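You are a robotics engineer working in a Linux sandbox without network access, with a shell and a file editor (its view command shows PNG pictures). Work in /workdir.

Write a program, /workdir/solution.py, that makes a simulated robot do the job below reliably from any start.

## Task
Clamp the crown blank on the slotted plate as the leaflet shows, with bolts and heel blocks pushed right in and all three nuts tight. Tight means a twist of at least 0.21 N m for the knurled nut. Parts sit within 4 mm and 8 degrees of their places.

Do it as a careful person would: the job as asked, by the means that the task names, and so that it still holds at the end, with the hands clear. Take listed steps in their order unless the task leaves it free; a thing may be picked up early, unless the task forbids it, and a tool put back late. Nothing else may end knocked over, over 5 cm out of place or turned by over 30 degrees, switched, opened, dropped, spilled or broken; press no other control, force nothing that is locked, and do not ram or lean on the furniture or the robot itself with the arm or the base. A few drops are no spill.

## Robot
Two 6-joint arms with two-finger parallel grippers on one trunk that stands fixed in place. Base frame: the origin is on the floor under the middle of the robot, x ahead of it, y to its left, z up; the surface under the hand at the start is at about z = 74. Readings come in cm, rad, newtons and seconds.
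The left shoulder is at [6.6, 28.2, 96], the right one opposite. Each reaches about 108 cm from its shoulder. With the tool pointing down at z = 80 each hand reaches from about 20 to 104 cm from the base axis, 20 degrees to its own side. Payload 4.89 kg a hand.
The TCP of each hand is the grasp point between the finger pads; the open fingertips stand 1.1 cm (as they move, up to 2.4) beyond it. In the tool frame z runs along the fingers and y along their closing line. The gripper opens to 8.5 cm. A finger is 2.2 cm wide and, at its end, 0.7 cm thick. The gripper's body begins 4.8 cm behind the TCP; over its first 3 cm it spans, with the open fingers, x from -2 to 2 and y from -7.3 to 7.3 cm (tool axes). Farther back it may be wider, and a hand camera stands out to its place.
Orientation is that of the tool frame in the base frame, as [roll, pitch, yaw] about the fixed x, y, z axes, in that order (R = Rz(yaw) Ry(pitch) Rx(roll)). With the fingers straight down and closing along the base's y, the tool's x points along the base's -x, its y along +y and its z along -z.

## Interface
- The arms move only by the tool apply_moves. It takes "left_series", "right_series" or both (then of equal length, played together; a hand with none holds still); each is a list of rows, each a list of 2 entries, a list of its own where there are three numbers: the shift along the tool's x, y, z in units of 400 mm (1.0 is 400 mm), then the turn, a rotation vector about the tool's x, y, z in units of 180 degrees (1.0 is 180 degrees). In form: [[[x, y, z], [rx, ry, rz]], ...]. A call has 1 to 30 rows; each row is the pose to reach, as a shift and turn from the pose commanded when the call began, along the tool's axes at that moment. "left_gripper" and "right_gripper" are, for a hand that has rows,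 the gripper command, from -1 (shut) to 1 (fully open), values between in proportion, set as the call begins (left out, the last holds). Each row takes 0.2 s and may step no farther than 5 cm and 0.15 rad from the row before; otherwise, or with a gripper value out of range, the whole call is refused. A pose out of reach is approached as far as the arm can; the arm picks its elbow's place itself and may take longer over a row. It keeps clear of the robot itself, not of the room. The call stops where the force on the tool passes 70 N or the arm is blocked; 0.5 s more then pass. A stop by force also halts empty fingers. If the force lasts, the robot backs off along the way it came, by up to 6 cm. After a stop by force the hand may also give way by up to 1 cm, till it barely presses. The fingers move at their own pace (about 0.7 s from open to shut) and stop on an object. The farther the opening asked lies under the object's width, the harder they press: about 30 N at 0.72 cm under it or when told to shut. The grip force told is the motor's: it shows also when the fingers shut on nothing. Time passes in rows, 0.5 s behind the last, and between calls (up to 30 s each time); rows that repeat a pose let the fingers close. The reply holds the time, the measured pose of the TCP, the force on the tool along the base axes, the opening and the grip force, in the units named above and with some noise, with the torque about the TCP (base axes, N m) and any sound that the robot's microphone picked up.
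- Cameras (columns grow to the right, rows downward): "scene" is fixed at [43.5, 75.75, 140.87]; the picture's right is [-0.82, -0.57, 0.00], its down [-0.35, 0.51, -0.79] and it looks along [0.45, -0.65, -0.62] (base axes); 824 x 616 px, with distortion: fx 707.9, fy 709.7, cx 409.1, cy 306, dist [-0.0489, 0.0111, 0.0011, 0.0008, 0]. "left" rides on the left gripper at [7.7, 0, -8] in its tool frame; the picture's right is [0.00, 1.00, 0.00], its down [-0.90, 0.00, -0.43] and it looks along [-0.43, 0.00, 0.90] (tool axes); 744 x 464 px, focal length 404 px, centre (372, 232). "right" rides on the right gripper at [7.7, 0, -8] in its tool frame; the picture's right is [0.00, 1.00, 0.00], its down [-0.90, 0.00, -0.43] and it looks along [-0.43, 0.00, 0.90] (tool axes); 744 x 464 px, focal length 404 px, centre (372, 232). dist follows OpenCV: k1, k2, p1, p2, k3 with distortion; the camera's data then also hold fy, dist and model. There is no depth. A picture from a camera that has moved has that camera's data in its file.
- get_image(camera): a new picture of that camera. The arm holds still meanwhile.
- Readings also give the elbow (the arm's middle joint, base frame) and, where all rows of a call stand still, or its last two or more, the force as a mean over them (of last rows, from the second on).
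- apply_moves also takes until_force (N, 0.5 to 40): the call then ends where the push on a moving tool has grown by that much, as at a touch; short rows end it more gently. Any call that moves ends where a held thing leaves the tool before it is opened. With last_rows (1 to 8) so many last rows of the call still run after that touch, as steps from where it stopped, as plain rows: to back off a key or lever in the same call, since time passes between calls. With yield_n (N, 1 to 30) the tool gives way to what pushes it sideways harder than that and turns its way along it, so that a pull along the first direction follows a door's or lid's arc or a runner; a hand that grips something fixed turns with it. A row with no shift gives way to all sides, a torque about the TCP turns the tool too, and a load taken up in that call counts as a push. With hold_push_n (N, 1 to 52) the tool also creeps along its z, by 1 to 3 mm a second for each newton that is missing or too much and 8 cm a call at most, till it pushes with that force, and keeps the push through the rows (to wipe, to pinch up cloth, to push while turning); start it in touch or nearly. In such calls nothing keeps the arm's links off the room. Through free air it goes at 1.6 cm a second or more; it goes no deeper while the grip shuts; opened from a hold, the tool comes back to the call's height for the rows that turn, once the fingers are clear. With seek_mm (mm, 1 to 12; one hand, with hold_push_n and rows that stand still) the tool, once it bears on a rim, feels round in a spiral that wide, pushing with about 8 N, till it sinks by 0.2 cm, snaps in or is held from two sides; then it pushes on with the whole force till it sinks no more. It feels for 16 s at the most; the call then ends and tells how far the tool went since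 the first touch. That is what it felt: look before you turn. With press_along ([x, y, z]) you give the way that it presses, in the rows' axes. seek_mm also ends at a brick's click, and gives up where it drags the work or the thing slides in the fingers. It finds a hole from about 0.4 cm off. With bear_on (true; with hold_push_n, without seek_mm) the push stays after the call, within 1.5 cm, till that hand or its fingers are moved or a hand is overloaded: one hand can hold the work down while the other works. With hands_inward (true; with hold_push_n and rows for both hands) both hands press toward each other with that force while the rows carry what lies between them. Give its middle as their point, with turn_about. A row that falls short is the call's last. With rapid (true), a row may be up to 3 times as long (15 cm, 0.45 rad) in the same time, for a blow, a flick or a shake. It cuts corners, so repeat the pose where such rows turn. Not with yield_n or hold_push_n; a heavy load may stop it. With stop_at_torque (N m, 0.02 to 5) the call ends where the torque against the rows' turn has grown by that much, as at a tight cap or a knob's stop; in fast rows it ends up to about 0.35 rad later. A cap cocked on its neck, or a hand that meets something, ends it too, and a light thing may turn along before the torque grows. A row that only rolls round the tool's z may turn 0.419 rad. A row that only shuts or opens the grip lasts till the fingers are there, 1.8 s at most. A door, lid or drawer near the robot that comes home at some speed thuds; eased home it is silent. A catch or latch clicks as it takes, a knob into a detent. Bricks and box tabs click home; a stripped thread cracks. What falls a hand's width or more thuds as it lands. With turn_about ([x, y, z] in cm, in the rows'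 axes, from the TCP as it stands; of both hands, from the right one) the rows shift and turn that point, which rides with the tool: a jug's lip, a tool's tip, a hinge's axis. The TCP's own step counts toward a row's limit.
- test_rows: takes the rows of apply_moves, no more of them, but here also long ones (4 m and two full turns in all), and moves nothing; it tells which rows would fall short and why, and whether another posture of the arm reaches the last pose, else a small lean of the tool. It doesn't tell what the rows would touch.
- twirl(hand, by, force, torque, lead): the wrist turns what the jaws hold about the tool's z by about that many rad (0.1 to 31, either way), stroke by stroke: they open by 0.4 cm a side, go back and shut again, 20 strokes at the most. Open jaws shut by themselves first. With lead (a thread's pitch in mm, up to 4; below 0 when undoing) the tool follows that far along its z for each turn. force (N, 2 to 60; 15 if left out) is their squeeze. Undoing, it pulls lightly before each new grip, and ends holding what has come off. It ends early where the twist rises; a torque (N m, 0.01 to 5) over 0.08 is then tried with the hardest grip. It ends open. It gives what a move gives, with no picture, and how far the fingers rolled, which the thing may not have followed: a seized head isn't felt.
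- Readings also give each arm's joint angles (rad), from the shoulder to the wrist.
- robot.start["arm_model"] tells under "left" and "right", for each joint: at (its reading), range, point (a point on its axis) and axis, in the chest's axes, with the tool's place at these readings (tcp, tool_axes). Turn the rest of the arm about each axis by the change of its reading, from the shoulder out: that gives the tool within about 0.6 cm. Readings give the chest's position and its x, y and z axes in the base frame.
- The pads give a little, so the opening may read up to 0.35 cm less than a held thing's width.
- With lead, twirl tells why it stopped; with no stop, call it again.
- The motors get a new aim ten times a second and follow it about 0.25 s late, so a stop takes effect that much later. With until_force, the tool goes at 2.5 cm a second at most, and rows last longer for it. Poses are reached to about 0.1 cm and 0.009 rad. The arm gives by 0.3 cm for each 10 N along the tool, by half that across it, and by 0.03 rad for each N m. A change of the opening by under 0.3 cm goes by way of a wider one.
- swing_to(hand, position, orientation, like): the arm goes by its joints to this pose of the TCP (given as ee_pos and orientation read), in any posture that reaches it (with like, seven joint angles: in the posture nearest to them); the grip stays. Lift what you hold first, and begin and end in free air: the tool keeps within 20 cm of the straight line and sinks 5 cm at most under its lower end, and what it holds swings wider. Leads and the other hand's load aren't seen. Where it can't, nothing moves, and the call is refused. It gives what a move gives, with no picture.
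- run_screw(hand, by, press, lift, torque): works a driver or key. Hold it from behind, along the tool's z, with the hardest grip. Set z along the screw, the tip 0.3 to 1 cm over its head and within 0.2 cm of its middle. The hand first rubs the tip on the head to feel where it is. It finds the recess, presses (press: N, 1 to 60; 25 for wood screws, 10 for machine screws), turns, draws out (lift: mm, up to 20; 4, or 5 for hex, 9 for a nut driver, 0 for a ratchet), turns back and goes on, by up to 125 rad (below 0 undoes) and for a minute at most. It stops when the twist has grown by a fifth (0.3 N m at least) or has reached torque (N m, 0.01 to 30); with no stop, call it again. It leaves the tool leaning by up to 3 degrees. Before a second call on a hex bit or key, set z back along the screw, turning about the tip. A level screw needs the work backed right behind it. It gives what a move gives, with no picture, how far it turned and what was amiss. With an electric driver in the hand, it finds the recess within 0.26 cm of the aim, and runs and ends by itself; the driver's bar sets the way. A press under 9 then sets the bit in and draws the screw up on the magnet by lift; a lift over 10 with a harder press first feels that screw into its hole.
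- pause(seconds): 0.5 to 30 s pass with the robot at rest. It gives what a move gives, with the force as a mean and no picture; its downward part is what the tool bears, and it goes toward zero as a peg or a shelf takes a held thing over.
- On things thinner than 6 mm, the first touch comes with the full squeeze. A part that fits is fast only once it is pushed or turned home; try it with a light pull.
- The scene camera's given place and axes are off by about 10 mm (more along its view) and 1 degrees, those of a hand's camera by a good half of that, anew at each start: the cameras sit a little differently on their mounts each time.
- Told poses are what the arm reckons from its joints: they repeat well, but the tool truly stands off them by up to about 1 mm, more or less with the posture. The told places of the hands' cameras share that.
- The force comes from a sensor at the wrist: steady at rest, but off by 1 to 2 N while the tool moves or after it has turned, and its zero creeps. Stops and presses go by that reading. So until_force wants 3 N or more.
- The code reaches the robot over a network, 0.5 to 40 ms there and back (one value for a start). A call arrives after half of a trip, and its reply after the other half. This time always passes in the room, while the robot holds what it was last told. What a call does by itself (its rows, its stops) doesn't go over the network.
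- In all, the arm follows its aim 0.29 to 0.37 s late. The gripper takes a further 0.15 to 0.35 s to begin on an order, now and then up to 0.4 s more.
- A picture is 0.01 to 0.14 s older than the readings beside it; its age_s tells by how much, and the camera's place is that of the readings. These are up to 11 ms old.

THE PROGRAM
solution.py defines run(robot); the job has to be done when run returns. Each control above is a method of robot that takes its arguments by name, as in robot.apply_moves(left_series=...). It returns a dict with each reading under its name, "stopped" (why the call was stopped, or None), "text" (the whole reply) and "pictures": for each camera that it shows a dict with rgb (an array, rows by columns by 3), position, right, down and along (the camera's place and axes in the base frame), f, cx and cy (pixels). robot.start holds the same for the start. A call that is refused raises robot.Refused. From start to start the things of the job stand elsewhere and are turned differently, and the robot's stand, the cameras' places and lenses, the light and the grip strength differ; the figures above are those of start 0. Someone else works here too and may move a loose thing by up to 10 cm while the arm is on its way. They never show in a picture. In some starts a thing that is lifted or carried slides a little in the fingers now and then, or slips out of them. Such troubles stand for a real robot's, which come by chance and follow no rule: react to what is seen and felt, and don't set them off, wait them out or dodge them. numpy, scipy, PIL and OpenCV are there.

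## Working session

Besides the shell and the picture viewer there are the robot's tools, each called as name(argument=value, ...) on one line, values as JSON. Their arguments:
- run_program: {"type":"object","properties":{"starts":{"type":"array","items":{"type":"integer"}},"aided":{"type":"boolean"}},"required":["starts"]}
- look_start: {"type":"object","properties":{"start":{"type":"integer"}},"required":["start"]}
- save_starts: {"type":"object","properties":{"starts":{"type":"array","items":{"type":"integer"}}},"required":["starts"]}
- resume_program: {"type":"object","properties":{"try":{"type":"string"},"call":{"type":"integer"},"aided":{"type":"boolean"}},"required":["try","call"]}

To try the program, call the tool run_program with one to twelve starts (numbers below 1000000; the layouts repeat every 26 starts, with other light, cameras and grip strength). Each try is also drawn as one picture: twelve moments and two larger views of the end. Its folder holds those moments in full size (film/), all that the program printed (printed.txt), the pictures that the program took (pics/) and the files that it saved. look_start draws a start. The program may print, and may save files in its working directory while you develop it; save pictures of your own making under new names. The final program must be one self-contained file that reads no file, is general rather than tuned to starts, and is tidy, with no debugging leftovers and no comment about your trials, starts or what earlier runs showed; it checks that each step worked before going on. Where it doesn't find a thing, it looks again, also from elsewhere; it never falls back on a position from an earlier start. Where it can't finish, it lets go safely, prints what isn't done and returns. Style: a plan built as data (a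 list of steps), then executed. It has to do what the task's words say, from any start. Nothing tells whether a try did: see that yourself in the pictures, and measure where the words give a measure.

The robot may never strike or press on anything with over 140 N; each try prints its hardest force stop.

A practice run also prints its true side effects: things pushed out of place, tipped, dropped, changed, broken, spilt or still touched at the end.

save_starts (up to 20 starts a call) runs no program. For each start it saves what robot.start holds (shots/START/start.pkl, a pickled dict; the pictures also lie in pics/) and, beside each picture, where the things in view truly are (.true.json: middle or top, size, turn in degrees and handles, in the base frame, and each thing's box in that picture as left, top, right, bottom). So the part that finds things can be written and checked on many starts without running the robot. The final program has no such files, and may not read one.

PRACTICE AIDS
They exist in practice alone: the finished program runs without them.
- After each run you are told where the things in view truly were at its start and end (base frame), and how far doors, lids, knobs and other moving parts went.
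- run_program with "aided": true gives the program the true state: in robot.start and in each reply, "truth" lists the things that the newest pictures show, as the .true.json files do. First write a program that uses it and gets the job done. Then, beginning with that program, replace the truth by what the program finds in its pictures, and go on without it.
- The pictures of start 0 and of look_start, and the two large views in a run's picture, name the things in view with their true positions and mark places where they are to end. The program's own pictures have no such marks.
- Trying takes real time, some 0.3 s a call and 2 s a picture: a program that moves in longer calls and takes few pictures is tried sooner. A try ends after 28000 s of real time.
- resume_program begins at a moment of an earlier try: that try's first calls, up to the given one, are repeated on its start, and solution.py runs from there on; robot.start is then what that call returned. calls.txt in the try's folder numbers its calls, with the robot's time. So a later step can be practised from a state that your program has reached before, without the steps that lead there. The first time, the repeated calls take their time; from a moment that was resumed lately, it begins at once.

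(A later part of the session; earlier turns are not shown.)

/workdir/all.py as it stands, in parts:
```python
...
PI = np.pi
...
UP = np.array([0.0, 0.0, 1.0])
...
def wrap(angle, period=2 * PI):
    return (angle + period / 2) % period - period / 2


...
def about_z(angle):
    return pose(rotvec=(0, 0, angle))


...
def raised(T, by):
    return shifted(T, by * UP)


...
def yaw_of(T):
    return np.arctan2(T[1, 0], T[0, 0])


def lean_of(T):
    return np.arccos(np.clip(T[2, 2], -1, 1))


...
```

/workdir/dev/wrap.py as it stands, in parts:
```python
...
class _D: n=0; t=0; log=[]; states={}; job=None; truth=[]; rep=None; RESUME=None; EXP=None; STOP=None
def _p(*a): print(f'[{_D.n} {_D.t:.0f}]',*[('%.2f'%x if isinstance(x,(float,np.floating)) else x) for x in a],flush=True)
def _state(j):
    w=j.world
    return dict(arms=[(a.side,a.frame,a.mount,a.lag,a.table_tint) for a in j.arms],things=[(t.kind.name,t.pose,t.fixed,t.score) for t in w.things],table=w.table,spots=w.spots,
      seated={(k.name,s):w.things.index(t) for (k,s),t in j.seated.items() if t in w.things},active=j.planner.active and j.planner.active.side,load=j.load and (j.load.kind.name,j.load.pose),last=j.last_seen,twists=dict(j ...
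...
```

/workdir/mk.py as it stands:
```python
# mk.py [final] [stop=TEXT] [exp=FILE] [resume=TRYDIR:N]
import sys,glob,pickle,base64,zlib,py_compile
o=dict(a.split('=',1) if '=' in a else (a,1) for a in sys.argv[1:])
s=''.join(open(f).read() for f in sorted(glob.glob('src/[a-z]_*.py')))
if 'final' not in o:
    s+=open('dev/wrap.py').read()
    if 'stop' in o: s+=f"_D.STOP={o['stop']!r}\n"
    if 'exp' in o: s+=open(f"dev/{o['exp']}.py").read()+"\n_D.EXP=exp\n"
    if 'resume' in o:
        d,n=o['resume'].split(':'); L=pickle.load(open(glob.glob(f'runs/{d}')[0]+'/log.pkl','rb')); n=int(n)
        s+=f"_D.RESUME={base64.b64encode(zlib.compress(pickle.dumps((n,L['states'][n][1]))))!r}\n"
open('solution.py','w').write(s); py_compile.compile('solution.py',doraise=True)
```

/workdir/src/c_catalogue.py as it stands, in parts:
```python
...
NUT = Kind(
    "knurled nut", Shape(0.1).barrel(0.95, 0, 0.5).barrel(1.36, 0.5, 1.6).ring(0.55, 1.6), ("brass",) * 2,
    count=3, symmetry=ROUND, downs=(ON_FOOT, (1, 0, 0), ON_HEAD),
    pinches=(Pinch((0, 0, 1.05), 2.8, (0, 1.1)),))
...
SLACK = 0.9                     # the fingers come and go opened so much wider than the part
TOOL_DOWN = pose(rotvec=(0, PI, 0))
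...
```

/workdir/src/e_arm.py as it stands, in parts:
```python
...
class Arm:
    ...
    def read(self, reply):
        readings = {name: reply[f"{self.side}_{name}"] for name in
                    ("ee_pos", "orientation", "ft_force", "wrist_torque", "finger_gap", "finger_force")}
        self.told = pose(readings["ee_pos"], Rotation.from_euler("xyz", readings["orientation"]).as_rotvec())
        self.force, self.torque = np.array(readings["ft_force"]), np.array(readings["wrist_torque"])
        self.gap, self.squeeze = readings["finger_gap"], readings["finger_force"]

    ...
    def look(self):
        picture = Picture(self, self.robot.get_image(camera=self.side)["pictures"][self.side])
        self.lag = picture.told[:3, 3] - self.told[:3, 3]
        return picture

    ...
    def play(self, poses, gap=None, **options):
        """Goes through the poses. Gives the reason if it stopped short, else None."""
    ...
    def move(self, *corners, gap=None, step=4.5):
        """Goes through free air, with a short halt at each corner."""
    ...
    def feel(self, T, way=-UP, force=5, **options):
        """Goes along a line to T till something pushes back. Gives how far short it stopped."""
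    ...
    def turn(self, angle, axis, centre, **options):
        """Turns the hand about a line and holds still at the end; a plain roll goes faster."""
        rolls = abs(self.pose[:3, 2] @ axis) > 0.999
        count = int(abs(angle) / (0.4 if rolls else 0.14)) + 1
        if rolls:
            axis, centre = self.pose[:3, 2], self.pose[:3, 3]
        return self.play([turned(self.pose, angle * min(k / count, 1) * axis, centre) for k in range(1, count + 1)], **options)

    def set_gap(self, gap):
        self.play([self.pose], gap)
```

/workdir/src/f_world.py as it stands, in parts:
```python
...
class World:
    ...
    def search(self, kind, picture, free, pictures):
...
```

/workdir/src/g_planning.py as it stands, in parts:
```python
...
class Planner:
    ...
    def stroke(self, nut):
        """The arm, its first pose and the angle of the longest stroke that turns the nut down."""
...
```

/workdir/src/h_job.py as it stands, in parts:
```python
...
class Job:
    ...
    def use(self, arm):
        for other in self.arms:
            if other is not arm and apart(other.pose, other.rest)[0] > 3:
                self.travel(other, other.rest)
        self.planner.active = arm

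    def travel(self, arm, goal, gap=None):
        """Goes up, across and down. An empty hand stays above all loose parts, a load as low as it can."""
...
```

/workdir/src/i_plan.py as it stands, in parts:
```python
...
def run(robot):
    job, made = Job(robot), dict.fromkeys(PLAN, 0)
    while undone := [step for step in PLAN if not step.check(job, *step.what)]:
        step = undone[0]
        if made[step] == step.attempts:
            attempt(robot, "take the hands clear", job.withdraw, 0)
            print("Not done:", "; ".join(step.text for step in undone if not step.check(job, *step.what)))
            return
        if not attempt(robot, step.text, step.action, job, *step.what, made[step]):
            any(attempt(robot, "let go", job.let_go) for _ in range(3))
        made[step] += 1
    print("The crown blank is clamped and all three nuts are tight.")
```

```bash
cd /workdir; cat > o.sh <<'E'
d=$(ls -d runs/*${1} | tail -1); sed -e 's/  */ /g' -e 's/\[ /[/g' -e 's/\. / /g' -e 's/stops so far[^|]*//' -e 's/ \]/]/g' -e 's/\([ []\)0\./\1./g' -e 's/-0\./-./g' $d/out.txt
E
bash o.sh 012_start22 | cut -c1-330 | head -120
```

```text
[0 0] == find the plate and the parts
[30 39] stock 24s {} []
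[30 39] == seat the rest button of the far right slot
[30 39] plan rest button R cost .2 tilt(0,0) from [73.3 -14.7 75.1] to [81.5 1.7 76.2] 1s
[32 71] confirm True .65 d [-.07 -.01 -0] err[-.1 -0 .01]
[34 75] feel -.02 e [.05 .05 -.02] F [-.2 .2 -.2] 
[37 80] in_hand .03 .48 d [-.02 -0 -.01] ry -.00 err[-.08 .02 .01]
[39 84] feel .00 e [.02 .04 0] F [-.1 -.1 -.1] 
[43 88] confirm True .82 d [-.04 .05 0] err[-.09 .08 .11]
[43 88] == seat the rest button of the far left slot
[43 88] plan rest button R cost .3 tilt(0,0) from [74.4 -7.2 76.3] to [81.5 -3.6 76.2] 0s
[45 92] confirm True .70 d [-.03 -.01 -0] err[-.03 .02 .01]
[47 96] feel -.00 e [0 -.01 -0] F [.3 .1 .1] 
[50 99] in_hand .03 .54 d [-.02 0 -.01] ry -.00 err[-.11 -.02 -0]
[52 102] feel -.02 e [-.01 -.06 -.02] F [.1 0 -.3] 
[56 106] confirm True .81 d [-.09 -.04 -0] err[-.03 .02 .11]
[56 106] == seat the rest button of the near slot
[56 106] plan rest button R cost .4 tilt(7,7) from [95.4 -29.3 75.1] to [86.1 -1 76.2] 0s
[58 110] confirm True .66 d [-.12 -.05 -0] err[-.04 -.01 .01]
[60 114] feel .03 e [-.02 .03 .03] F [-.3 .2 .1] 
[63 118] in_hand .09 .76 d [-.05 -0 .07] ry -.05 err[.06 .09 -.02] tilt1
[65 122] feel .52 e [.06 -.03 .52] F [2.2 1 1.3] hit
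[66 124] ! ['hold_push_n', 'seek_mm'] right joints allow a turn about the tool's z of: [2.967, -2.967]|the right tool went since the first touch: [.11, .02, -.8]|stopped in row 2 (right hand): it sank and bears again, or is held from two sides; the commanded pose is now the measured one
[67 125] feel -.00 e [-.01 .01 -0] F [.4 -.5 -.5] 
[71 129] confirm True .79 d [-.07 -.01 -0] err[-.06 .04 .11]
[71 129] == seat the crown blank
[71 129] plan crown blank R cost .2 tilt(0,0) from [77.1 -21.8 75.9] to [83 -1 78.] 0s
[73 132] confirm True .77 d [.03 .06 -0] err[.04 .02 -.01]
[75 136] feel .03 e [-.06 .08 .03] F [.6 .1 0] 
[78 141] in_hand .52 .74 d [.03 -0 .52] ry .02 err[0 .04 .05]
[80 145] feel .24 e [.05 .02 .24] F [-.1 .3 -1.8] hit
[84 149] confirm True .73 d [.02 -.02 -0] err[.02 .03 .07]
[84 149] == seat the tee bolt of the far right slot
[84 149] plan tee bolt R cost 1.1 tilt(14,14) from [80.5 13.5 78] to [85.8 -5.8 75.2] 1s
[86 152] confirm True .67 d [-.07 -.03 -0] err[-.02 .07 .06]/-0
[88 158] feel -.04 e [.06 -.02 -.04] F [0 -.4 .2] 
[91 163] in_hand .02 .46 d [.02 -0 0] ry .00 err[-.04 -0 .06]/-0
[93 168] feel .40 e [.09 .03 .4] F [.3 .3 .5] hit
[94 173] feel .39 e [.17 -.36 .01] F [.4 -2.2 -.2] hit
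[98 177] confirm True .69 d [-.02 -.01 0] err[-.01 -.04 .06]/-3
[98 177] == seat the tee bolt of the far left slot
[98 177] plan tee bolt L cost .9 tilt(0,0) from [84.8 34 78] to [85.8 3.9 75.2] 0s
[101 184] confirm True .68 d [.01 -.09 -0] err[.07 -.08 .06]/-1
[103 190] feel -.09 e [.08 -.01 -.09] F [.9 -.1 .7] 
[106 196] in_hand 4.35 .62 d [.06 0 4.35] ry -.01 err[-.02 .1 .04]/-3 tilt1
seat the tee bolt of the far left slot: the tee bolt has slid in the fingers
[106 196] == let go
[108 202] feel 6.20 e [.01 -.04 6.2] F [.6 -.5 -.1] hit
[110 205] == seat the tee bolt of the far left slot
[116 215] stock 1s {} []
[116 215] plan tee bolt L cost .6 tilt(0,0) from [86.9 19.6 78] to [85.8 3.9 75.2] 0s
[118 219] confirm True .69 d [-.01 .07 -0] err[-0 .18 .06]/0
[120 224] feel .01 e [-.01 0 .01] F [.3 -.2 .8] 
[123 230] in_hand .01 .57 d [-.01 0 -0] ry .00 err[-.04 .13 -.02]/0
[125 235] feel .26 e [.01 -.01 .26] F [.2 -.5 .8] hit
[126 239] feel .46 e [.18 .43 .04] F [1.3 1.9 -.8] hit
[130 244] confirm True .67 d [-.06 .03 0] err[-.04 .04 .06]/1
[130 244] == seat the tee bolt of the near slot
[130 244] plan tee bolt L cost .4 tilt(0,0) from [75.5 16.4 78] to [77.4 -1 75.2] 0s
[132 246] confirm True .66 d [-.04 .01 -0] err[.01 .03 .06]/-0
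[134 252] feel .00 e [-.02 -.04 0] F [.1 .3 -.5] 
[137 256] in_hand .00 .50 d [0 -0 .] ry .00 err[-.04 .07 .01]/-5
[139 262] feel .32 e [-.05 -0 .32] F [-.2 -.3 .7] hit
[140 264] feel 3.88 e [-3.88 -.01 .01] F [0 1.1 -.1] hit
[141 265] feel 3.10 e [-3.1 .05 .03] F [-.3 .7 .3] hit
[142 266] feel 3.00 e [-3 -.02 -.01] F [.2 .4 .6] hit
[143 267] feel 2.97 e [-2.97 0 -0] F [-.6 -.1 .2] hit
[147 271] confirm False .17 d [0 0 .] err[2.59 .05 .06]/-2
seat the tee bolt of the near slot: the tee bolt is not where it was put
[147 271] == let go
[148 272] == seat the tee bolt of the near slot
[154 281] stock 0s {'tee bolt': 1} []
[154 281] plan tee bolt L cost .3 tilt(0,0) from [74.8 -.9 79.2] to [77.4 -1 75.2] 0s
[156 284] confirm True .64 d [-.04 .05 -0] err[-.02 .12 .06]/-0
[158 290] feel -.01 e [.04 .03 -.01] F [.1 .2 .6] 
[160 292] ! [] left joints allow a turn about the tool's z of: [3.491, -2.618]||stopped in row 4 (left hand): the force on the tool passed its limit at 70 N (the readings are from after the stop); the commanded pose is now the measured one
seat the tee bolt of the near slot: stopped in row 4 (left hand): the force on the tool passed its limit at 70 N (the readings are from after the stop); the commanded pose is now the measured one
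[160 292] == let go
[161 294] ! [] left joints allow a turn about the tool's z of: [3.491, -2.618]||stopped in row 4 (left hand): the force on the tool passed its limit at 70 N (the readings are from after the stop); the commanded pose is now the measured one
let go: stopped in row 4 (left hand): the force on the tool passed its limit at 70 N (the readings are from after the stop); the commanded pose is now the measured one
[161 294] == let go
[162 295] ! [] left joints allow a turn about the tool's z of: [3.491, -2.618]||stopped in row 4 (left hand): the held thing left the tool; the commanded pose is now the measured one
let go: stopped in row 4 (left hand): the held thing left the tool; the commanded pose is now the measured one
[162 295] == let go
[164 297] == seat the tee bolt of the near slot
[170 306] stock 0s {'tee bolt': 1} ['washer [91.1 -26.1 76] .46', 'washer [91.1 -20.9 76] .54']
[170 306] plan tee bolt L cost .3 tilt(0,0) from [74.4 -.9 79.2] to [77.4 -1 75.2] 0s
[172 308] confirm True .64 d [-.02 .01 0] err[0 .11 .06]/1
[174 314] feel -.04 e [.01 -.01 -.04] F [-.3 0 -.7] 
[176 317] ! [] left joints allow a turn about the tool's z of: [3.316, -2.618]||stopped in row 4 (left hand): the force on the tool passed its limit at 70 N (the readings are from after the stop); the commanded pose is now the measured one
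seat the tee bolt of the near slot: stopped in row 4 (left hand): the force on the tool passed its limit at 70 N (the readings are from after the stop); the commanded pose is now the measured one
[176 317] == let go
[177 318] ! [] left joints allow a turn about the tool's z of: [3.316, -2.618]||stopped in row 5 (left hand): the held thing left the tool; the commanded pose is now the measured one
let go: stopped in row 5 (left hand): the held thing left the tool; the commanded pose is now the measured one
[177 318] == let go
[179 320] == seat the tee bolt of the near slot
[185 329] stock 1s {'tee bolt': 1} ['washer [91.1 -26.1 76] .46']
[185 329] plan tee bolt L cost .3 tilt(0,0) from [74.1 -.9 79.2] to [77.4 -1 75.2] 0s
[187 333] confirm True .64 d [.01 .02 0] err[.01 .11 .06]/-0
[189 338] feel .02 e [.06 -.01 .02] F [-.1 -.1 -.5] 
[191 341] ! [] left joints allow a turn about the tool's z of: [3.316, -2.618]||stopped in row 4 (left hand): the force on the tool passed its limit at 77 N (the readings are from after the stop); the commanded pose is now the measured one
seat the tee bolt of the near slot: stopped in row 4 (left hand): the force on the tool passed its limit at 77 N (the readings are from after the stop); the commanded pose is now the measured one
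[191 341] == let go
[193 344] == seat the tee bolt of the near slot
[199 353] stock 1s {'tee bolt': 1} ['washer [91.1 -26.1 76] .46']
[199 353] plan tee bolt L cost .3 tilt(0,0) from [74 -.9 79.2] to [77.4 -1 75.2] 0s
[201 356] confirm True .62 d [-.06 0 0] err[-.01 .07 .06]/1
[203 362] feel .01 e [.02 -.02 .01] F [-.9 -.1 .6] 
[205 365] ! [] left joints allow a turn about the tool's z of: [3.316, -2.618]||stopped in row 3 (left hand): the force on the tool passed its limit at 70 N (the readings are from after the stop); the commanded pose is now the measured one
seat the tee bolt of the near slot: stopped in row 3 (left hand): the force on the tool passed its limit at 70 N (the readings are from after the stop); the commanded pose is now the measured one
[205 365] == let go
[206 367] ! [] left joints allow a turn about the tool's z of: [3.316, -2.618]||stopped in row 3 (left hand): the force on the tool passed its limit at 70 N (the readings are from after the stop); the commanded pose is now the measured one
let go: stopped in row 3 (left hand): the force on the tool passed its limit at 70 N (the readings are from after the stop); the commanded pose is now the measured one
[206 367] == let go
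[207 368] ! [] left joints allow a turn about the tool's z of: [3.316, -2.618]||stopped in row 3 (left hand): the force on the tool passed its limit at 70 N (the readings are from after the stop); the commanded pose is now the measured one
let go: stopped in row 3 (left hand): the force on the tool passed its limit at 70 N (the readings are from after the stop); the commanded pose is now the measured one
[207 368] == let go
[208 370] ! [] left joints allow a turn about the tool's z of: [3.316, -2.618]||stopped in row 4 (left hand): the held thing left the tool; the commanded pose is now the measured one
let go: stopped in row 4 (left hand): the held thing left the tool; the commanded pose is now the measured one
[208 370] == seat the tee bolt of the near slot
```

```bash
cd /workdir && cat > s.py <<'E'
# s.py PATTERN : notable lines of the dev logs
import sys,glob,re
for d in sorted(glob.glob('runs/'+sys.argv[1]),key=lambda d:(d[:8],int(d.split('start')[1].split('_')[0]))):
    L=open(d+'/out.txt').read().split('\n'); print('#',d[5:],L[-2][:60]); plan=''
    for l in L:
        l=re.sub(r' +',' ',l).replace('[ ','[').replace(' ]',']').replace('. ',' '); l=re.sub(r'(?<![\d])0\.','.',l)
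        l=re.sub(r'\w+ joints allow[^|]*\|+|\(the readings are from after the stop\)|; the commanded pose is now the measured one|\(\w+ hand\)|stops so far[^|]*|the \w+ tool went since the first touch|\'hold_push_n\', ','',l)
        w=l.split()
        if len(w)<3: continue
        if w[2]=='plan': plan=l; show=float(re.search(r'cost ([\d.]+)',l)[1])>6 or int(w[-1][:-1])>25
        elif w[2]=='==': show=False
        elif w[2]=='confirm': show=w[3]!='True' or float(w[4])<.45
        elif w[2]=='in_hand': show=float(w[3])>.2 or float(w[4])<.4
        elif w[2]=='feel': show=False
        elif w[2]=='stock': show='{} []' not in l
        elif w[2] in('end','stroke','twist'): show=False
        else: show=not l.startswith('The crown')
        if show:
            if plan and plan!=l: print(' ',re.sub(r' cost.*?\)','',plan)[:100])
            plan=''; print('  ',l[:230])
E
python3 s.py '012_start[015]*'; bash o.sh 012_start5 | grep -v "==" | tail -66 | cut -c1-150
```

```text
# 012_start0 [338 618] end
   [30 43] stock 28s {} ['tee bolt [104.8 39.8 78.] .49', 'heel block [86.4 35 76.2] .54']
  [30 43] plan rest button L from [67.2 -10.1 75.1] to [86.4 11.8 76.2] 0s
   [38 90] in_hand inf .07 d [0 0 .] ry .00 err[-.11 .15 -.03]
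   seat the rest button of the far right slot: the rest button has slid in the fingers
   [48 106] stock 1s {} ['tee bolt [104.8 39.8 78.] .49']
  [74 146] plan rest button L from [79.1 2.2 76.3] to [91 9.1 76.2] 0s
   [84 170] ! ['seek_mm'] : [.01, -.06, -.68]|stopped in row 2 : it sank and bears again, or is held from two sides
  [116 224] plan tee bolt L from [93.5 27.6 78.] to [90.7 13.9 75.2] 0s
   [122 236] ! [] stopped in row 8 : the held thing left the tool
   seat the tee bolt of the far left slot: stopped in row 8 : the held thing left the tool
  [186 354] plan heel block L from [72.7 16.9 76.2] to [80 9.1 75.2] 0s
   [192 365] ! [] stopped in row 7 : the held thing left the tool
   seat the heel block of the near slot: stopped in row 7 : the held thing left the tool
  [214 398] plan strap clamp L from [70.6 38.7 74.7] to [90.7 4.2 79.5] 1s
   [221 411] in_hand .40 .77 d [.07 -0 .39] ry -.02 err[-.07 .02 .01]/0 tilt1
# 012_start5 [293 517] end
   [30 40] stock 34s {} ['knurled nut [67.9 -25.1 74.7] .53']
  [224 410] plan washer R from [92.3 -24.5 75.9] to [86 3.8 81.5] 0s
   [231 421] in_hand .08 .38 d [-.07 0 -.03] ry .00 err[.25 .01 -.14] tilt2
# 012_start13 [316 634] end
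   [30 42] stock 39s {} ['rest button [83.7 -35.9 74.7] .48']
  [30 42] plan rest button R from [67.5 -18.6 75.] to [81.4 1.8 76.1] 1s
   [40 106] ! ['seek_mm'] : [-.16, .03, .01]
   [58 133] plan rest button* R cost 6.7 tilt(26,-49) from [83.7 -35.9 74.7] to [68 -13.5 73.9] 0s
   [67 157] in_hand .35 .98 d [-.27 -0 .21] ry -.08 err[-.13 .02 -.5] tilt1
   seat the rest button of the near slot: the rest button has slid in the fingers
  [77 174] plan rest button R from [68.2 -13.5 75.] to [86 -.9 76.1] 0s
   [87 208] ! ['seek_mm'] : [-.02, .04, -.02]
[150 286] feel .32 e [.01 -.01 .32] F [-1.2 1.2 .4] hit
[151 289] feel .43 e [.21 .37 -0] F [4.8 6.8 -.7] 
[155 293] confirm True .87 d [.01 .11 0] err[.23 .05 -.12]/-1
[155 293] plan heel block L cost .3 tilt(0,0) from [84 34.1 76.1] to [75.2 -1 75.1] 0s
[157 296] confirm True .74 d [-.11 -.03 0] err[.2 .06 -.12]/-0
[159 300] feel .05 e [.09 -.05 .05] F [-.3 -.2 -.2] 
[162 305] in_hand .01 .72 d [-.01 0 -.01] ry .00 err[.17 .03 -.1]/0 tilt1
[164 309] feel .28 e [.09 -0 .28] F [-.3 -.3 .5] hit
[165 312] feel .39 e [-.39 -.01 .02] F [-2 1.1 -.4] hit
[169 315] confirm True .81 d [.09 -.03 0] err[.22 -.04 -.12]/-0
[169 315] plan strap clamp R cost 1.2 tilt(0,0) from [67.5 2.4 74.6] to [86 -5.9 79.4] 1s
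[172 324] confirm True .82 d [.1 .08 -0] err[.18 .06 -.07]/0
[174 328] feel -.05 e [.04 -.03 -.05] F [0 -.2 .2] 
[177 333] in_hand .02 .65 d [.02 -0 .01] ry -.00 err[.18 -.05 .08]/0
[179 338] feel .45 e [.03 .02 .45] F [.1 -.4 .5] hit
[183 342] confirm True .82 d [.04 -.1 0] err[.2 -.03 -.07]/-0
[183 342] plan strap clamp L cost 1.4 tilt(0,0) from [71.7 28.9 74.6] to [86 3.8 79.4] 0s
[186 349] confirm True .80 d [0 -.09 0] err[.17 -.07 -.07]/0
[188 353] feel .07 e [.02 .05 .07] F [-.6 -.2 .3] 
[191 358] in_hand .02 .76 d [-.02 -0 -.01] ry .00 err[.18 .09 -.12]/-0
[193 363] feel .34 e [.06 -.02 .34] F [1.1 .2 .4] hit
[197 367] confirm True .85 d [.13 .04 0] err[.19 .13 -.07]/-0
[197 367] plan strap clamp L cost .7 tilt(0,0) from [78.9 18.1 74.6] to [77.5 -1 79.4] 0s
[199 370] confirm True .84 d [.02 0 0] err[.18 0 -.07]/0
[201 374] feel -.01 e [-.04 -.06 -.01] F [-.3 -.9 -.1] 
[204 378] in_hand .01 .78 d [.01 0 -0] ry -.00 err[.22 .03 -.05]/0
[206 383] feel .33 e [.05 -.03 .33] F [.4 .6 .7] hit
[210 387] confirm True .86 d [.05 -.01 -0] err[.28 -.02 -.07]/-0
[210 387] plan washer R cost .9 tilt(0,0) from [92.7 -29.7 75.9] to [86 -5.9 81.5] 1s
[213 395] confirm True .89 d [-.22 -.05 -0] err[.05 -.07 -.07]
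[215 399] feel -.05 e [.03 -.06 -.05] F [0 -.1 .4] 
[218 402] in_hand .03 .74 d [-.03 0 -.02] ry -.00 err[.14 -.06 -.05] tilt5
[220 406] feel .04 e [.04 0 .04] F [-.4 -.1 -.3] 
[224 410] confirm True .75 d [0 .04 0] err[.16 -.04 -.07]
[224 410] plan washer R cost 1.0 tilt(7,7) from [92.3 -24.5 75.9] to [86 3.8 81.5] 0s
[226 413] confirm True .90 d [-.16 -.02 -0] err[.11 0 -.07]
[228 417] feel .11 e [.01 -.05 .11] F [.2 .1 .1] 
[231 421] in_hand .08 .38 d [-.07 0 -.03] ry .00 err[.25 .01 -.14] tilt2
[233 425] feel -.07 e [.03 -.04 -.07] F [-.1 .4 -.1] 
[237 429] confirm True .81 d [.08 .04 0] err[.24 -.01 -.07]
[237 429] plan washer R cost .5 tilt(0,0) from [93.1 -34.9 75.9] to [77.5 -1 81.5] 0s
[239 432] confirm True .88 d [-.24 -.05 -0] err[.03 -.02 -.07]
[241 437] feel .02 e [.05 .01 .02] F [.1 -.3 .5] 
[244 441] in_hand .05 .76 d [-.04 -0 -.02] ry .00 err[.25 .06 -.04] tilt3
[246 444] feel .09 e [.03 -.02 .09] F [-.2 .2 -.7] 
[250 448] confirm True .82 d [.05 .03 0] err[.18 .02 -.07]
[250 448] plan knurled nut R cost .3 tilt(0,0) from [82.4 -32.4 74.7] to [86 -5.9 82] 0s
[252 452] confirm True .88 d [-.07 .04 -0] 
[254 456] feel -.05 e [.01 -.02 -.05] F [-.1 -.1 .1] 
[257 460] in_hand .01 .89 d [-.01 -0 0] ry .00 
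[259 464] feel .34 e [-0 .02 .34] F [.6 .5 -.2] hit
[264 469] confirm True .84 d [.13 -.08 -0] 
[264 469] plan knurled nut R cost .8 tilt(14,14) from [67.9 -25.1 74.7] to [86 3.8 82] 0s
[266 472] confirm True .86 d [.01 .01 -0] 
[268 476] feel -.03 e [.07 -.01 -.03] F [-.1 -.3 .3] 
[271 481] in_hand .02 .88 d [-.02 -0 -.01] ry .00 
[273 485] feel .41 e [-.01 .07 .41] F [-.1 .1 .4] hit
[278 491] confirm True .85 d [.17 -0 -0] 
[278 491] plan knurled nut R cost .2 tilt(0,0) from [75.1 -40 74.7] to [77.5 -1 82] 0s
[280 495] confirm True .90 d [-0 .06 -0] 
[282 499] feel -.01 e [0 .02 -.01] F [.5 -.2 -.5] 
[285 504] in_hand .00 .91 d [0 -0 .] ry .00 
[287 508] feel .35 e [.03 .05 .35] F [-.3 -.1 -.1] hit
[292 513] confirm True .83 d [.08 .01 -0] 
The crown blank is clamped and all three nuts are tight.
[293 517] end
```

```bash
cd /workdir && cat > dev/n1.py <<'E'
def one(j,arm,first,angle,centre,bite,back=True,**o):
    arm.move(first); arm.set_gap(2.82-bite); sq=arm.squeeze; g=arm.gap; f0=arm.force
    p0=arm.pose
    st=arm.turn(angle,-UP,centre,**o); t1=arm.torque[2]; arm.play([arm.pose]*4); t2,f2=arm.torque,arm.force; done=-wrap(yaw_of(arm.pose)-yaw_of(p0)+PI-.5)+PI-.5
    arm.set_gap(2.8+SLACK); arm.play([arm.pose]*4)
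    _p('stroke bite',bite,'sq',sq,'gap',g,'turned',done,'twist',t1-arm.torque[2],t2[2]-arm.torque[2],'F',f2-arm.force,'bias',arm.torque[2],st and st[:60] or '')
    tw=t2[2]-arm.torque[2]
    if back: arm.turn(-done,-UP,centre)
    return tw
def start(j,slot):
    nut=j.seated[NUT,slot]; arm,first,angle=j.planner.stroke(nut); j.use(arm); j.travel(arm,raised(first,4),2.8+SLACK); _p('nut',slot,arm.side,angle,np.degrees(lean_of(first@TOOL_DOWN)))
    arm.feel(first); return arm,first,angle,nut.middle
def exp(j,R):
    for slot,bite in ((0,.1),(1,.15),(2,.2)):
        arm,first,angle,c=start(j,slot); tot=0
        while tot<45:
            tot+=angle
            if abs(one(j,arm,first,angle,c,bite))>.07 and tot>20: break
        arm.move(raised(first,4)); arm.look()
    _D.states[_D.n]=('snug',_state(j)); _p('snug')
    for bite in (.25,.35,.35):
      for slot in (0,1,2):
        arm,first,angle,c=start(j,slot)
        for k in range(2): one(j,arm,first,.3,c,bite)
        arm.move(raised(first,4))
E
python3 mk.py stop="hands clear" exp=n1 resume=012_start5:292
```

```text
(no output)
```

resume_program(try="012_start5", call=292, aided=true)

```text
start 5: the program ran to its end; ended at 1155 s after 382 calls; force stops 0; side effects: none; picture: runs/013_start5/film.png
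truly, at the start (base frame, cm): crown blank middle [77.9, -18.8, 75.9], turned 72.0 degrees; rest button middle [69.8, 8.7, 75.1], turned -125.0 degrees; tee bolt middle [87.1, 15.2, 77.9], turned 28.0 degrees; heel block middle [75.8, 11.7, 76.2], turned -19.0 degrees; strap clamp middle [67.4, 2.4, 74.7], turned 13.0 degrees; clamp washer middle [92.0, -24.5, 76.0], turned -86.0 degrees; rest button middle [94.7, -20.0, 75.1], turned 167.0 degrees; tee bolt middle [95.2, 15.9, 77.9], turned -2.0 degrees; heel block middle [79.6, 24.1, 76.2], turned 0.0 degrees; strap clamp middle [78.7, 18.1, 74.7], turned -173.0 degrees; clamp washer middle [92.4, -29.7, 76.0], turned -86.0 degrees; rest button middle [93.0, -5.4, 76.3], turned 95.0 degrees; tee bolt middle [88.4, 20.6, 77.9], turned 28.0 degrees; heel block middle [83.7, 34.0, 76.2], turned 34.0 degrees; strap clamp middle [71.5, 28.9, 74.7], turned 1.0 degrees; clamp washer middle [92.8, -34.9, 76.0], turned -86.0 degrees
truly, at the end (base frame, cm): crown blank middle [83.0, -1.0, 79.8], turned 72.0 degrees; tee bolt middle [85.9, 4.0, 79.2], turned 57.0 degrees; heel block middle [87.0, -8.0, 77.4], turned -60.0 degrees; strap clamp middle [86.1, -6.3, 80.2], turned -61.0 degrees; clamp washer middle [85.9, 3.9, 81.1], turned -63.0 degrees; rest button middle [81.4, -3.7, 76.8], turned -170.0 degrees; tee bolt middle [77.4, -1.0, 79.1], turned -2.0 degrees; heel block middle [87.0, 6.0, 77.4], turned 58.0 degrees; strap clamp middle [77.0, -0.9, 80.2], turned -180.0 degrees; clamp washer middle [85.9, -6.0, 81.1], turned -95.0 degrees; tee bolt middle [85.8, -5.9, 79.2], turned -61.0 degrees; heel block middle [75.0, -1.0, 77.4], turned 0.0 degrees; strap clamp middle [86.1, 4.2, 80.2], turned 58.0 degrees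; clamp washer middle [77.4, -0.9, 81.1], turned -91.0 degrees; knurled nut middle [85.8, -5.9, 82.1], turned 122.0 degrees; knurled nut middle [77.4, -1.0, 82.6], turned 123.0 degrees
```

```bash
cd /workdir; bash o.sh '013*' | cut -c1-170
```

```text
[292 0] == take the hands clear
[293 518] nut 0 right 4.80 .00
[294 521] feel -.02 e [.04 0 -.02] F [-.5 .4 .1] 
[300 531] stroke bite .10 sq .30 gap 2.75 turned 4.80 twist .00 .01 F [.2 -.3 -.2] bias -.32 
[307 543] stroke bite .10 sq .00 gap 2.75 turned 4.80 twist -.02 -.01 F [-.3 .1 .1] bias -.31 
[314 555] stroke bite .10 sq .70 gap 2.75 turned 4.80 twist -.01 -.01 F [-.3 .4 -.2] bias -.33 
[321 567] stroke bite .10 sq 2.20 gap 2.75 turned 4.80 twist .01 .00 F [-.6 .1 -.7] bias -.33 
[328 580] stroke bite .10 sq .10 gap 2.75 turned 4.80 twist .01 .00 F [.2 -.1 -.6] bias -.33 
[335 592] stroke bite .10 sq .40 gap 2.75 turned 4.80 twist .00 .00 F [-.5 .2 -.2] bias -.33 
[342 604] stroke bite .10 sq .00 gap 2.75 turned 4.79 twist .01 .01 F [-.1 -.4 -.1] bias -.34 
[349 616] stroke bite .10 sq .30 gap 2.75 turned 4.80 twist -.01 .00 F [-.8 -.3 -.2] bias -.33 
[356 628] stroke bite .10 sq .10 gap 2.75 turned 4.80 twist .01 .00 F [-.1 -.3 .1] bias -.34 
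[363 641] stroke bite .10 sq 2.70 gap 2.75 turned 4.80 twist .02 .01 F [.2 0 .4] bias -.34 
[367 647] nut 1 right 4.80 .00
[368 650] feel -.06 e [.1 -.06 -.06] F [.2 .4 .5] 
[374 659] stroke bite .15 sq 4.10 gap 2.75 turned 4.80 twist .02 .00 F [-.5 .1 -.4] bias -.34 
[381 671] stroke bite .15 sq 4.00 gap 2.75 turned 4.81 twist .02 .00 F [-.2 .3 -.5] bias -.33 
[388 684] stroke bite .15 sq .90 gap 2.75 turned 4.80 twist .01 .01 F [0 .2 .1] bias -.34 
[395 696] stroke bite .15 sq 2.40 gap 2.75 turned 4.80 twist .03 .03 F [-.7 .1 -.4] bias -.33 
[402 708] stroke bite .15 sq 3.40 gap 2.75 turned 4.80 twist .03 .00 F [0 .3 -2.7] bias -.34 
[409 720] stroke bite .15 sq 3.20 gap 2.75 turned 4.80 twist .03 .02 F [.2 .4 -.6] bias -.34 
[416 733] stroke bite .15 sq 2.50 gap 2.75 turned 4.80 twist .02 .00 F [-.6 .5 -.5] bias -.33 
[423 745] stroke bite .15 sq 2.90 gap 2.75 turned 4.80 twist .04 .03 F [-4 -1.8 -2.8] bias -.33 
[430 758] stroke bite .15 sq 3.20 gap 2.75 turned 4.81 twist .02 .03 F [-4.4 .5 0] bias -.33 
[437 771] stroke bite .15 sq 4.00 gap 2.80 turned 4.81 twist .04 .03 F [-4.4 .4 -.1] bias -.34 
[442 785] nut 2 left 4.80 .00
[443 788] feel -.00 e [.05 .02 -0] F [-.5 -.4 .2] 
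[446 792] ! [] left joints allow a turn about the tool's z of: [5.061, -1.047]|stopped in row 3 (left hand): the held thing left the tool; the commanded pose is now the m
[449 796] stroke bite .20 sq 38.30 gap 2.75 turned .22 twist .00 .00 F [-.3 -.2 .6] bias -.01 stopped in row 3 (left hand): the held thing left the tool; 
[456 806] stroke bite .20 sq 3.90 gap 2.75 turned 4.80 twist -.01 -.01 F [0 0 .1] bias .11 
[463 818] stroke bite .20 sq 3.50 gap 2.75 turned 4.80 twist .02 .01 F [-.4 .6 -.3] bias .09 
[470 832] stroke bite .20 sq 2.40 gap 2.73 turned 4.80 twist .02 .02 F [-.7 1.3 -.4] bias .10 
[477 846] stroke bite .20 sq 2.80 gap 2.73 turned 4.80 twist .04 .03 F [-.3 1 -.1] bias .09 
[484 859] stroke bite .20 sq 2.70 gap 2.73 turned 4.79 twist -.02 -.01 F [-.3 .1 -.3] bias .11 
[491 871] stroke bite .20 sq 2.80 gap 2.75 turned 4.80 twist .00 .00 F [-.1 .2 .2] bias .11 
[498 884] stroke bite .20 sq 3.50 gap 2.75 turned 4.80 twist .02 .01 F [-.3 .9 1.2] bias .10 
[505 897] stroke bite .20 sq 3.40 gap 2.75 turned 4.81 twist .02 .01 F [-1.5 4.2 .1] bias .11 
[512 910] stroke bite .20 sq 3.90 gap 2.75 turned 4.81 twist .01 .02 F [-2.2 3.1 .6] bias .10 
[515 914] snug
[516 915] nut 0 left 4.80 .00
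[517 918] feel -.01 e [-.02 -.03 -.01] F [-.8 .6 .9] 
[523 925] stroke bite .25 sq 6.10 gap 2.75 turned .30 twist .03 .02 F [-.2 .1 -.4] bias .00 
[530 933] stroke bite .25 sq 4.20 gap 2.73 turned .30 twist .03 .00 F [-.3 -.2 -.5] bias .00 
[534 946] nut 1 right 4.80 .00
[535 949] feel .08 e [.07 .01 .08] F [.5 0 .2] 
[541 956] stroke bite .25 sq 8.00 gap 2.75 turned .29 twist .00 .00 F [-.8 .2 -.2] bias -.01 
[548 963] stroke bite .25 sq 8.20 gap 2.75 turned .30 twist .00 -.03 F [.2 -1 .2] bias -.01 
[552 975] nut 2 left 4.80 .00
[553 978] feel -.02 e [.03 .03 -.02] F [0 -.7 .1] 
[559 985] stroke bite .25 sq 6.30 gap 2.80 turned .30 twist .06 .02 F [-2.7 -1 .6] bias .01 
[566 992] stroke bite .25 sq 7.90 gap 2.80 turned .29 twist .08 .06 F [-3 -1.2 .6] bias -.01 
[569 995] nut 0 left 4.80 .00
[570 998] feel -.05 e [.09 -.03 -.05] F [-.4 0 -.1] 
[576 1005] stroke bite .35 sq 10.30 gap 2.75 turned .29 twist .02 -.01 F [.3 .2 0] bias .00 
[583 1012] stroke bite .35 sq 7.20 gap 2.75 turned .30 twist .01 .00 F [0 .1 .2] bias .00 
[587 1026] nut 1 right 4.80 .00
[588 1029] feel -.04 e [.03 .06 -.04] F [0 -.3 .5] 
[594 1036] stroke bite .35 sq 11.90 gap 2.75 turned .29 twist .03 .00 F [2.4 -1.6 .3] bias -.01 
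[601 1044] stroke bite .35 sq 11.80 gap 2.75 turned .30 twist .03 .00 F [-.2 -.7 0] bias .00 
[605 1056] nut 2 left 4.80 .00
[606 1059] feel -.04 e [.04 -.04 -.04] F [1.1 -1.1 .3] 
[612 1066] stroke bite .35 sq 11.20 gap 2.80 turned .30 twist .11 .04 F [-2.9 -1.4 .7] bias .00 
[619 1074] stroke bite .35 sq 11.20 gap 2.80 turned .30 twist .13 .04 F [-4.3 -2.8 0] bias -.01 
[622 1077] nut 0 left 4.80 .00
[623 1080] feel .06 e [.02 0 .06] F [0 -.1 1.5] 
[629 1086] stroke bite .35 sq 11.10 gap 2.75 turned .30 twist .03 .01 F [.1 0 .6] bias -.01 
[636 1094] stroke bite .35 sq 7.10 gap 2.73 turned .30 twist .00 .00 F [-.3 -.4 -.2] bias .00 
[640 1106] nut 1 right 4.80 .00
[641 1109] feel .03 e [.01 .01 .03] F [.8 .4 .6] 
[647 1116] stroke bite .35 sq 11.20 gap 2.80 turned .30 twist .03 .01 F [-.8 -.5 .3] bias .00 
[654 1124] stroke bite .35 sq 11.80 gap 2.80 turned .29 twist .11 .02 F [-.6 .1 -.2] bias -.01 
[658 1136] nut 2 left 4.80 .00
[659 1139] feel .08 e [.02 -0 .08] F [-.7 -.8 .5] 
[665 1146] stroke bite .35 sq 10.90 gap 2.80 turned .29 twist .09 .02 F [-2.1 -2.3 -.7] bias .00 
[672 1153] stroke bite .35 sq 10.70 gap 2.80 turned .30 twist .12 .08 F [-1.7 -1.7 .2] bias .00 
[674 1155] end
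```

```bash
cd /workdir && cat > dev/n2.py <<'E'
def one(j,arm,first,angle,centre,gap,step,thr=None):
    arm.move(first); b0=arm.torque[2]; arm.play([arm.pose]*(1 if gap==0 else 5),gap); sq=arm.squeeze; g=arm.gap; t0=arm.torque[2]
    p0=arm.pose; n=int(angle/step+.99)
    st=arm.play([p0@about_z(angle*k/n) for k in range(1,n+1)],**(dict(stop_at_torque=thr) if thr else {})); t1,f2=arm.torque[2],arm.force; done=-wrap(yaw_of(arm.pose)-yaw_of(p0)+PI-.5)+PI-.5
    arm.set_gap(2.8+SLACK)
    _p('stroke thr',thr,'sq',sq,'g',g,'turned',done,'t0',t0-b0,'twist',t1-arm.torque[2],'F',f2-arm.force,'bias',arm.torque[2]-b0,st and st[14:19] or '')
    arm.turn(-done,-UP,centre)
    return st,done
def start(j,slot):
    nut=j.seated[NUT,slot]; arm,first,angle=j.planner.stroke(nut); j.use(arm); j.travel(arm,raised(first,2.5),2.8+SLACK); _p('nut',slot,arm.side,angle,np.degrees(lean_of(first@TOOL_DOWN)))
    arm.move(first,step=1); return arm,first,angle,nut.middle
def exp(j,R):
    for slot in (1,0,2):
        arm,first,angle,c=start(j,slot)
        for k in range(5): one(j,arm,first,angle,c,2.4,.4)
        arm.move(raised(first,2.5)); arm.look()
    _D.states[_D.n]=('snug',_state(j)); _p('snug'); order=(2,0,1)
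    for thr in (.08,.15,.22,.3,.3,.3):
      for slot in order:
        arm,first,angle,c=start(j,slot)
        for k in range(16):
            if one(j,arm,first,1.,c,0,.1 if thr<.1 else .05,thr)[0]: break
        arm.move(raised(first,2.5))
      order=order[::-1]; arm.look(); _p([(t['name'][:2],t['tilt'],t['foot_top_z']) for t in _D.truth if t['name'][0]=='c' and t['name'][1]=='r' or t['name'][0]=='s'])
    arm,first,angle,c=start(j,0); _D.states[_D.n]=('tight',_state(j)); _p('tight')
    for thr in (.3,.4,.4,.5,.6,.8,1.,1.3): one(j,arm,first,1.,c,0,.05,thr)
E
python3 mk.py stop="hands clear" exp=n2 resume=012_start5:292
```

```text
(no output)
```

resume_program(try="012_start5", call=292, aided=true)

```text
start 5: the program ran to its end; ended at 1326 s after 461 calls; force stops 0; side effects: none; picture: runs/014_start5/film.png
truly, at the start (base frame, cm): crown blank middle [77.9, -18.8, 75.9], turned 72.0 degrees; rest button middle [69.8, 8.7, 75.1], turned -125.0 degrees; tee bolt middle [87.1, 15.2, 77.9], turned 28.0 degrees; heel block middle [75.8, 11.7, 76.2], turned -19.0 degrees; strap clamp middle [67.4, 2.4, 74.7], turned 13.0 degrees; clamp washer middle [92.0, -24.5, 76.0], turned -86.0 degrees; rest button middle [94.7, -20.0, 75.1], turned 167.0 degrees; tee bolt middle [95.2, 15.9, 77.9], turned -2.0 degrees; heel block middle [79.6, 24.1, 76.2], turned 0.0 degrees; strap clamp middle [78.7, 18.1, 74.7], turned -173.0 degrees; clamp washer middle [92.4, -29.7, 76.0], turned -86.0 degrees; rest button middle [93.0, -5.4, 76.3], turned 95.0 degrees; tee bolt middle [88.4, 20.6, 77.9], turned 28.0 degrees; heel block middle [83.7, 34.0, 76.2], turned 34.0 degrees; strap clamp middle [71.5, 28.9, 74.7], turned 1.0 degrees;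 clamp washer middle [92.8, -34.9, 76.0], turned -86.0 degrees
truly, at the end (base frame, cm): crown blank middle [83.0, -1.0, 79.8], turned 73.0 degrees; tee bolt middle [85.9, 4.1, 79.2], turned 57.0 degrees; heel block middle [87.0, -8.0, 77.4], turned -60.0 degrees; strap clamp middle [86.0, -6.3, 80.2], turned -63.0 degrees; clamp washer middle [86.0, 4.1, 81.1], turned -68.0 degrees; rest button middle [81.4, -3.7, 76.8], turned -169.0 degrees; tee bolt middle [77.4, -1.0, 79.2], turned -3.0 degrees; heel block middle [87.2, 6.2, 77.4], turned 58.0 degrees; strap clamp middle [77.0, -0.9, 80.2], turned 176.0 degrees; clamp washer middle [85.8, -5.9, 81.1], turned -99.0 degrees; tee bolt middle [85.8, -5.9, 79.2], turned -62.0 degrees; heel block middle [75.0, -1.0, 77.4], turned -1.0 degrees; strap clamp middle [86.2, 4.4, 80.2], turned 56.0 degrees; clamp washer middle [77.4, -0.9, 81.1], turned -99.0 degrees; knurled nut middle [85.8, -5.8, 82.1], turned 95.0 degrees; knurled nut middle [77.4, -1.0, 82.1], turned 102.0 degrees
```

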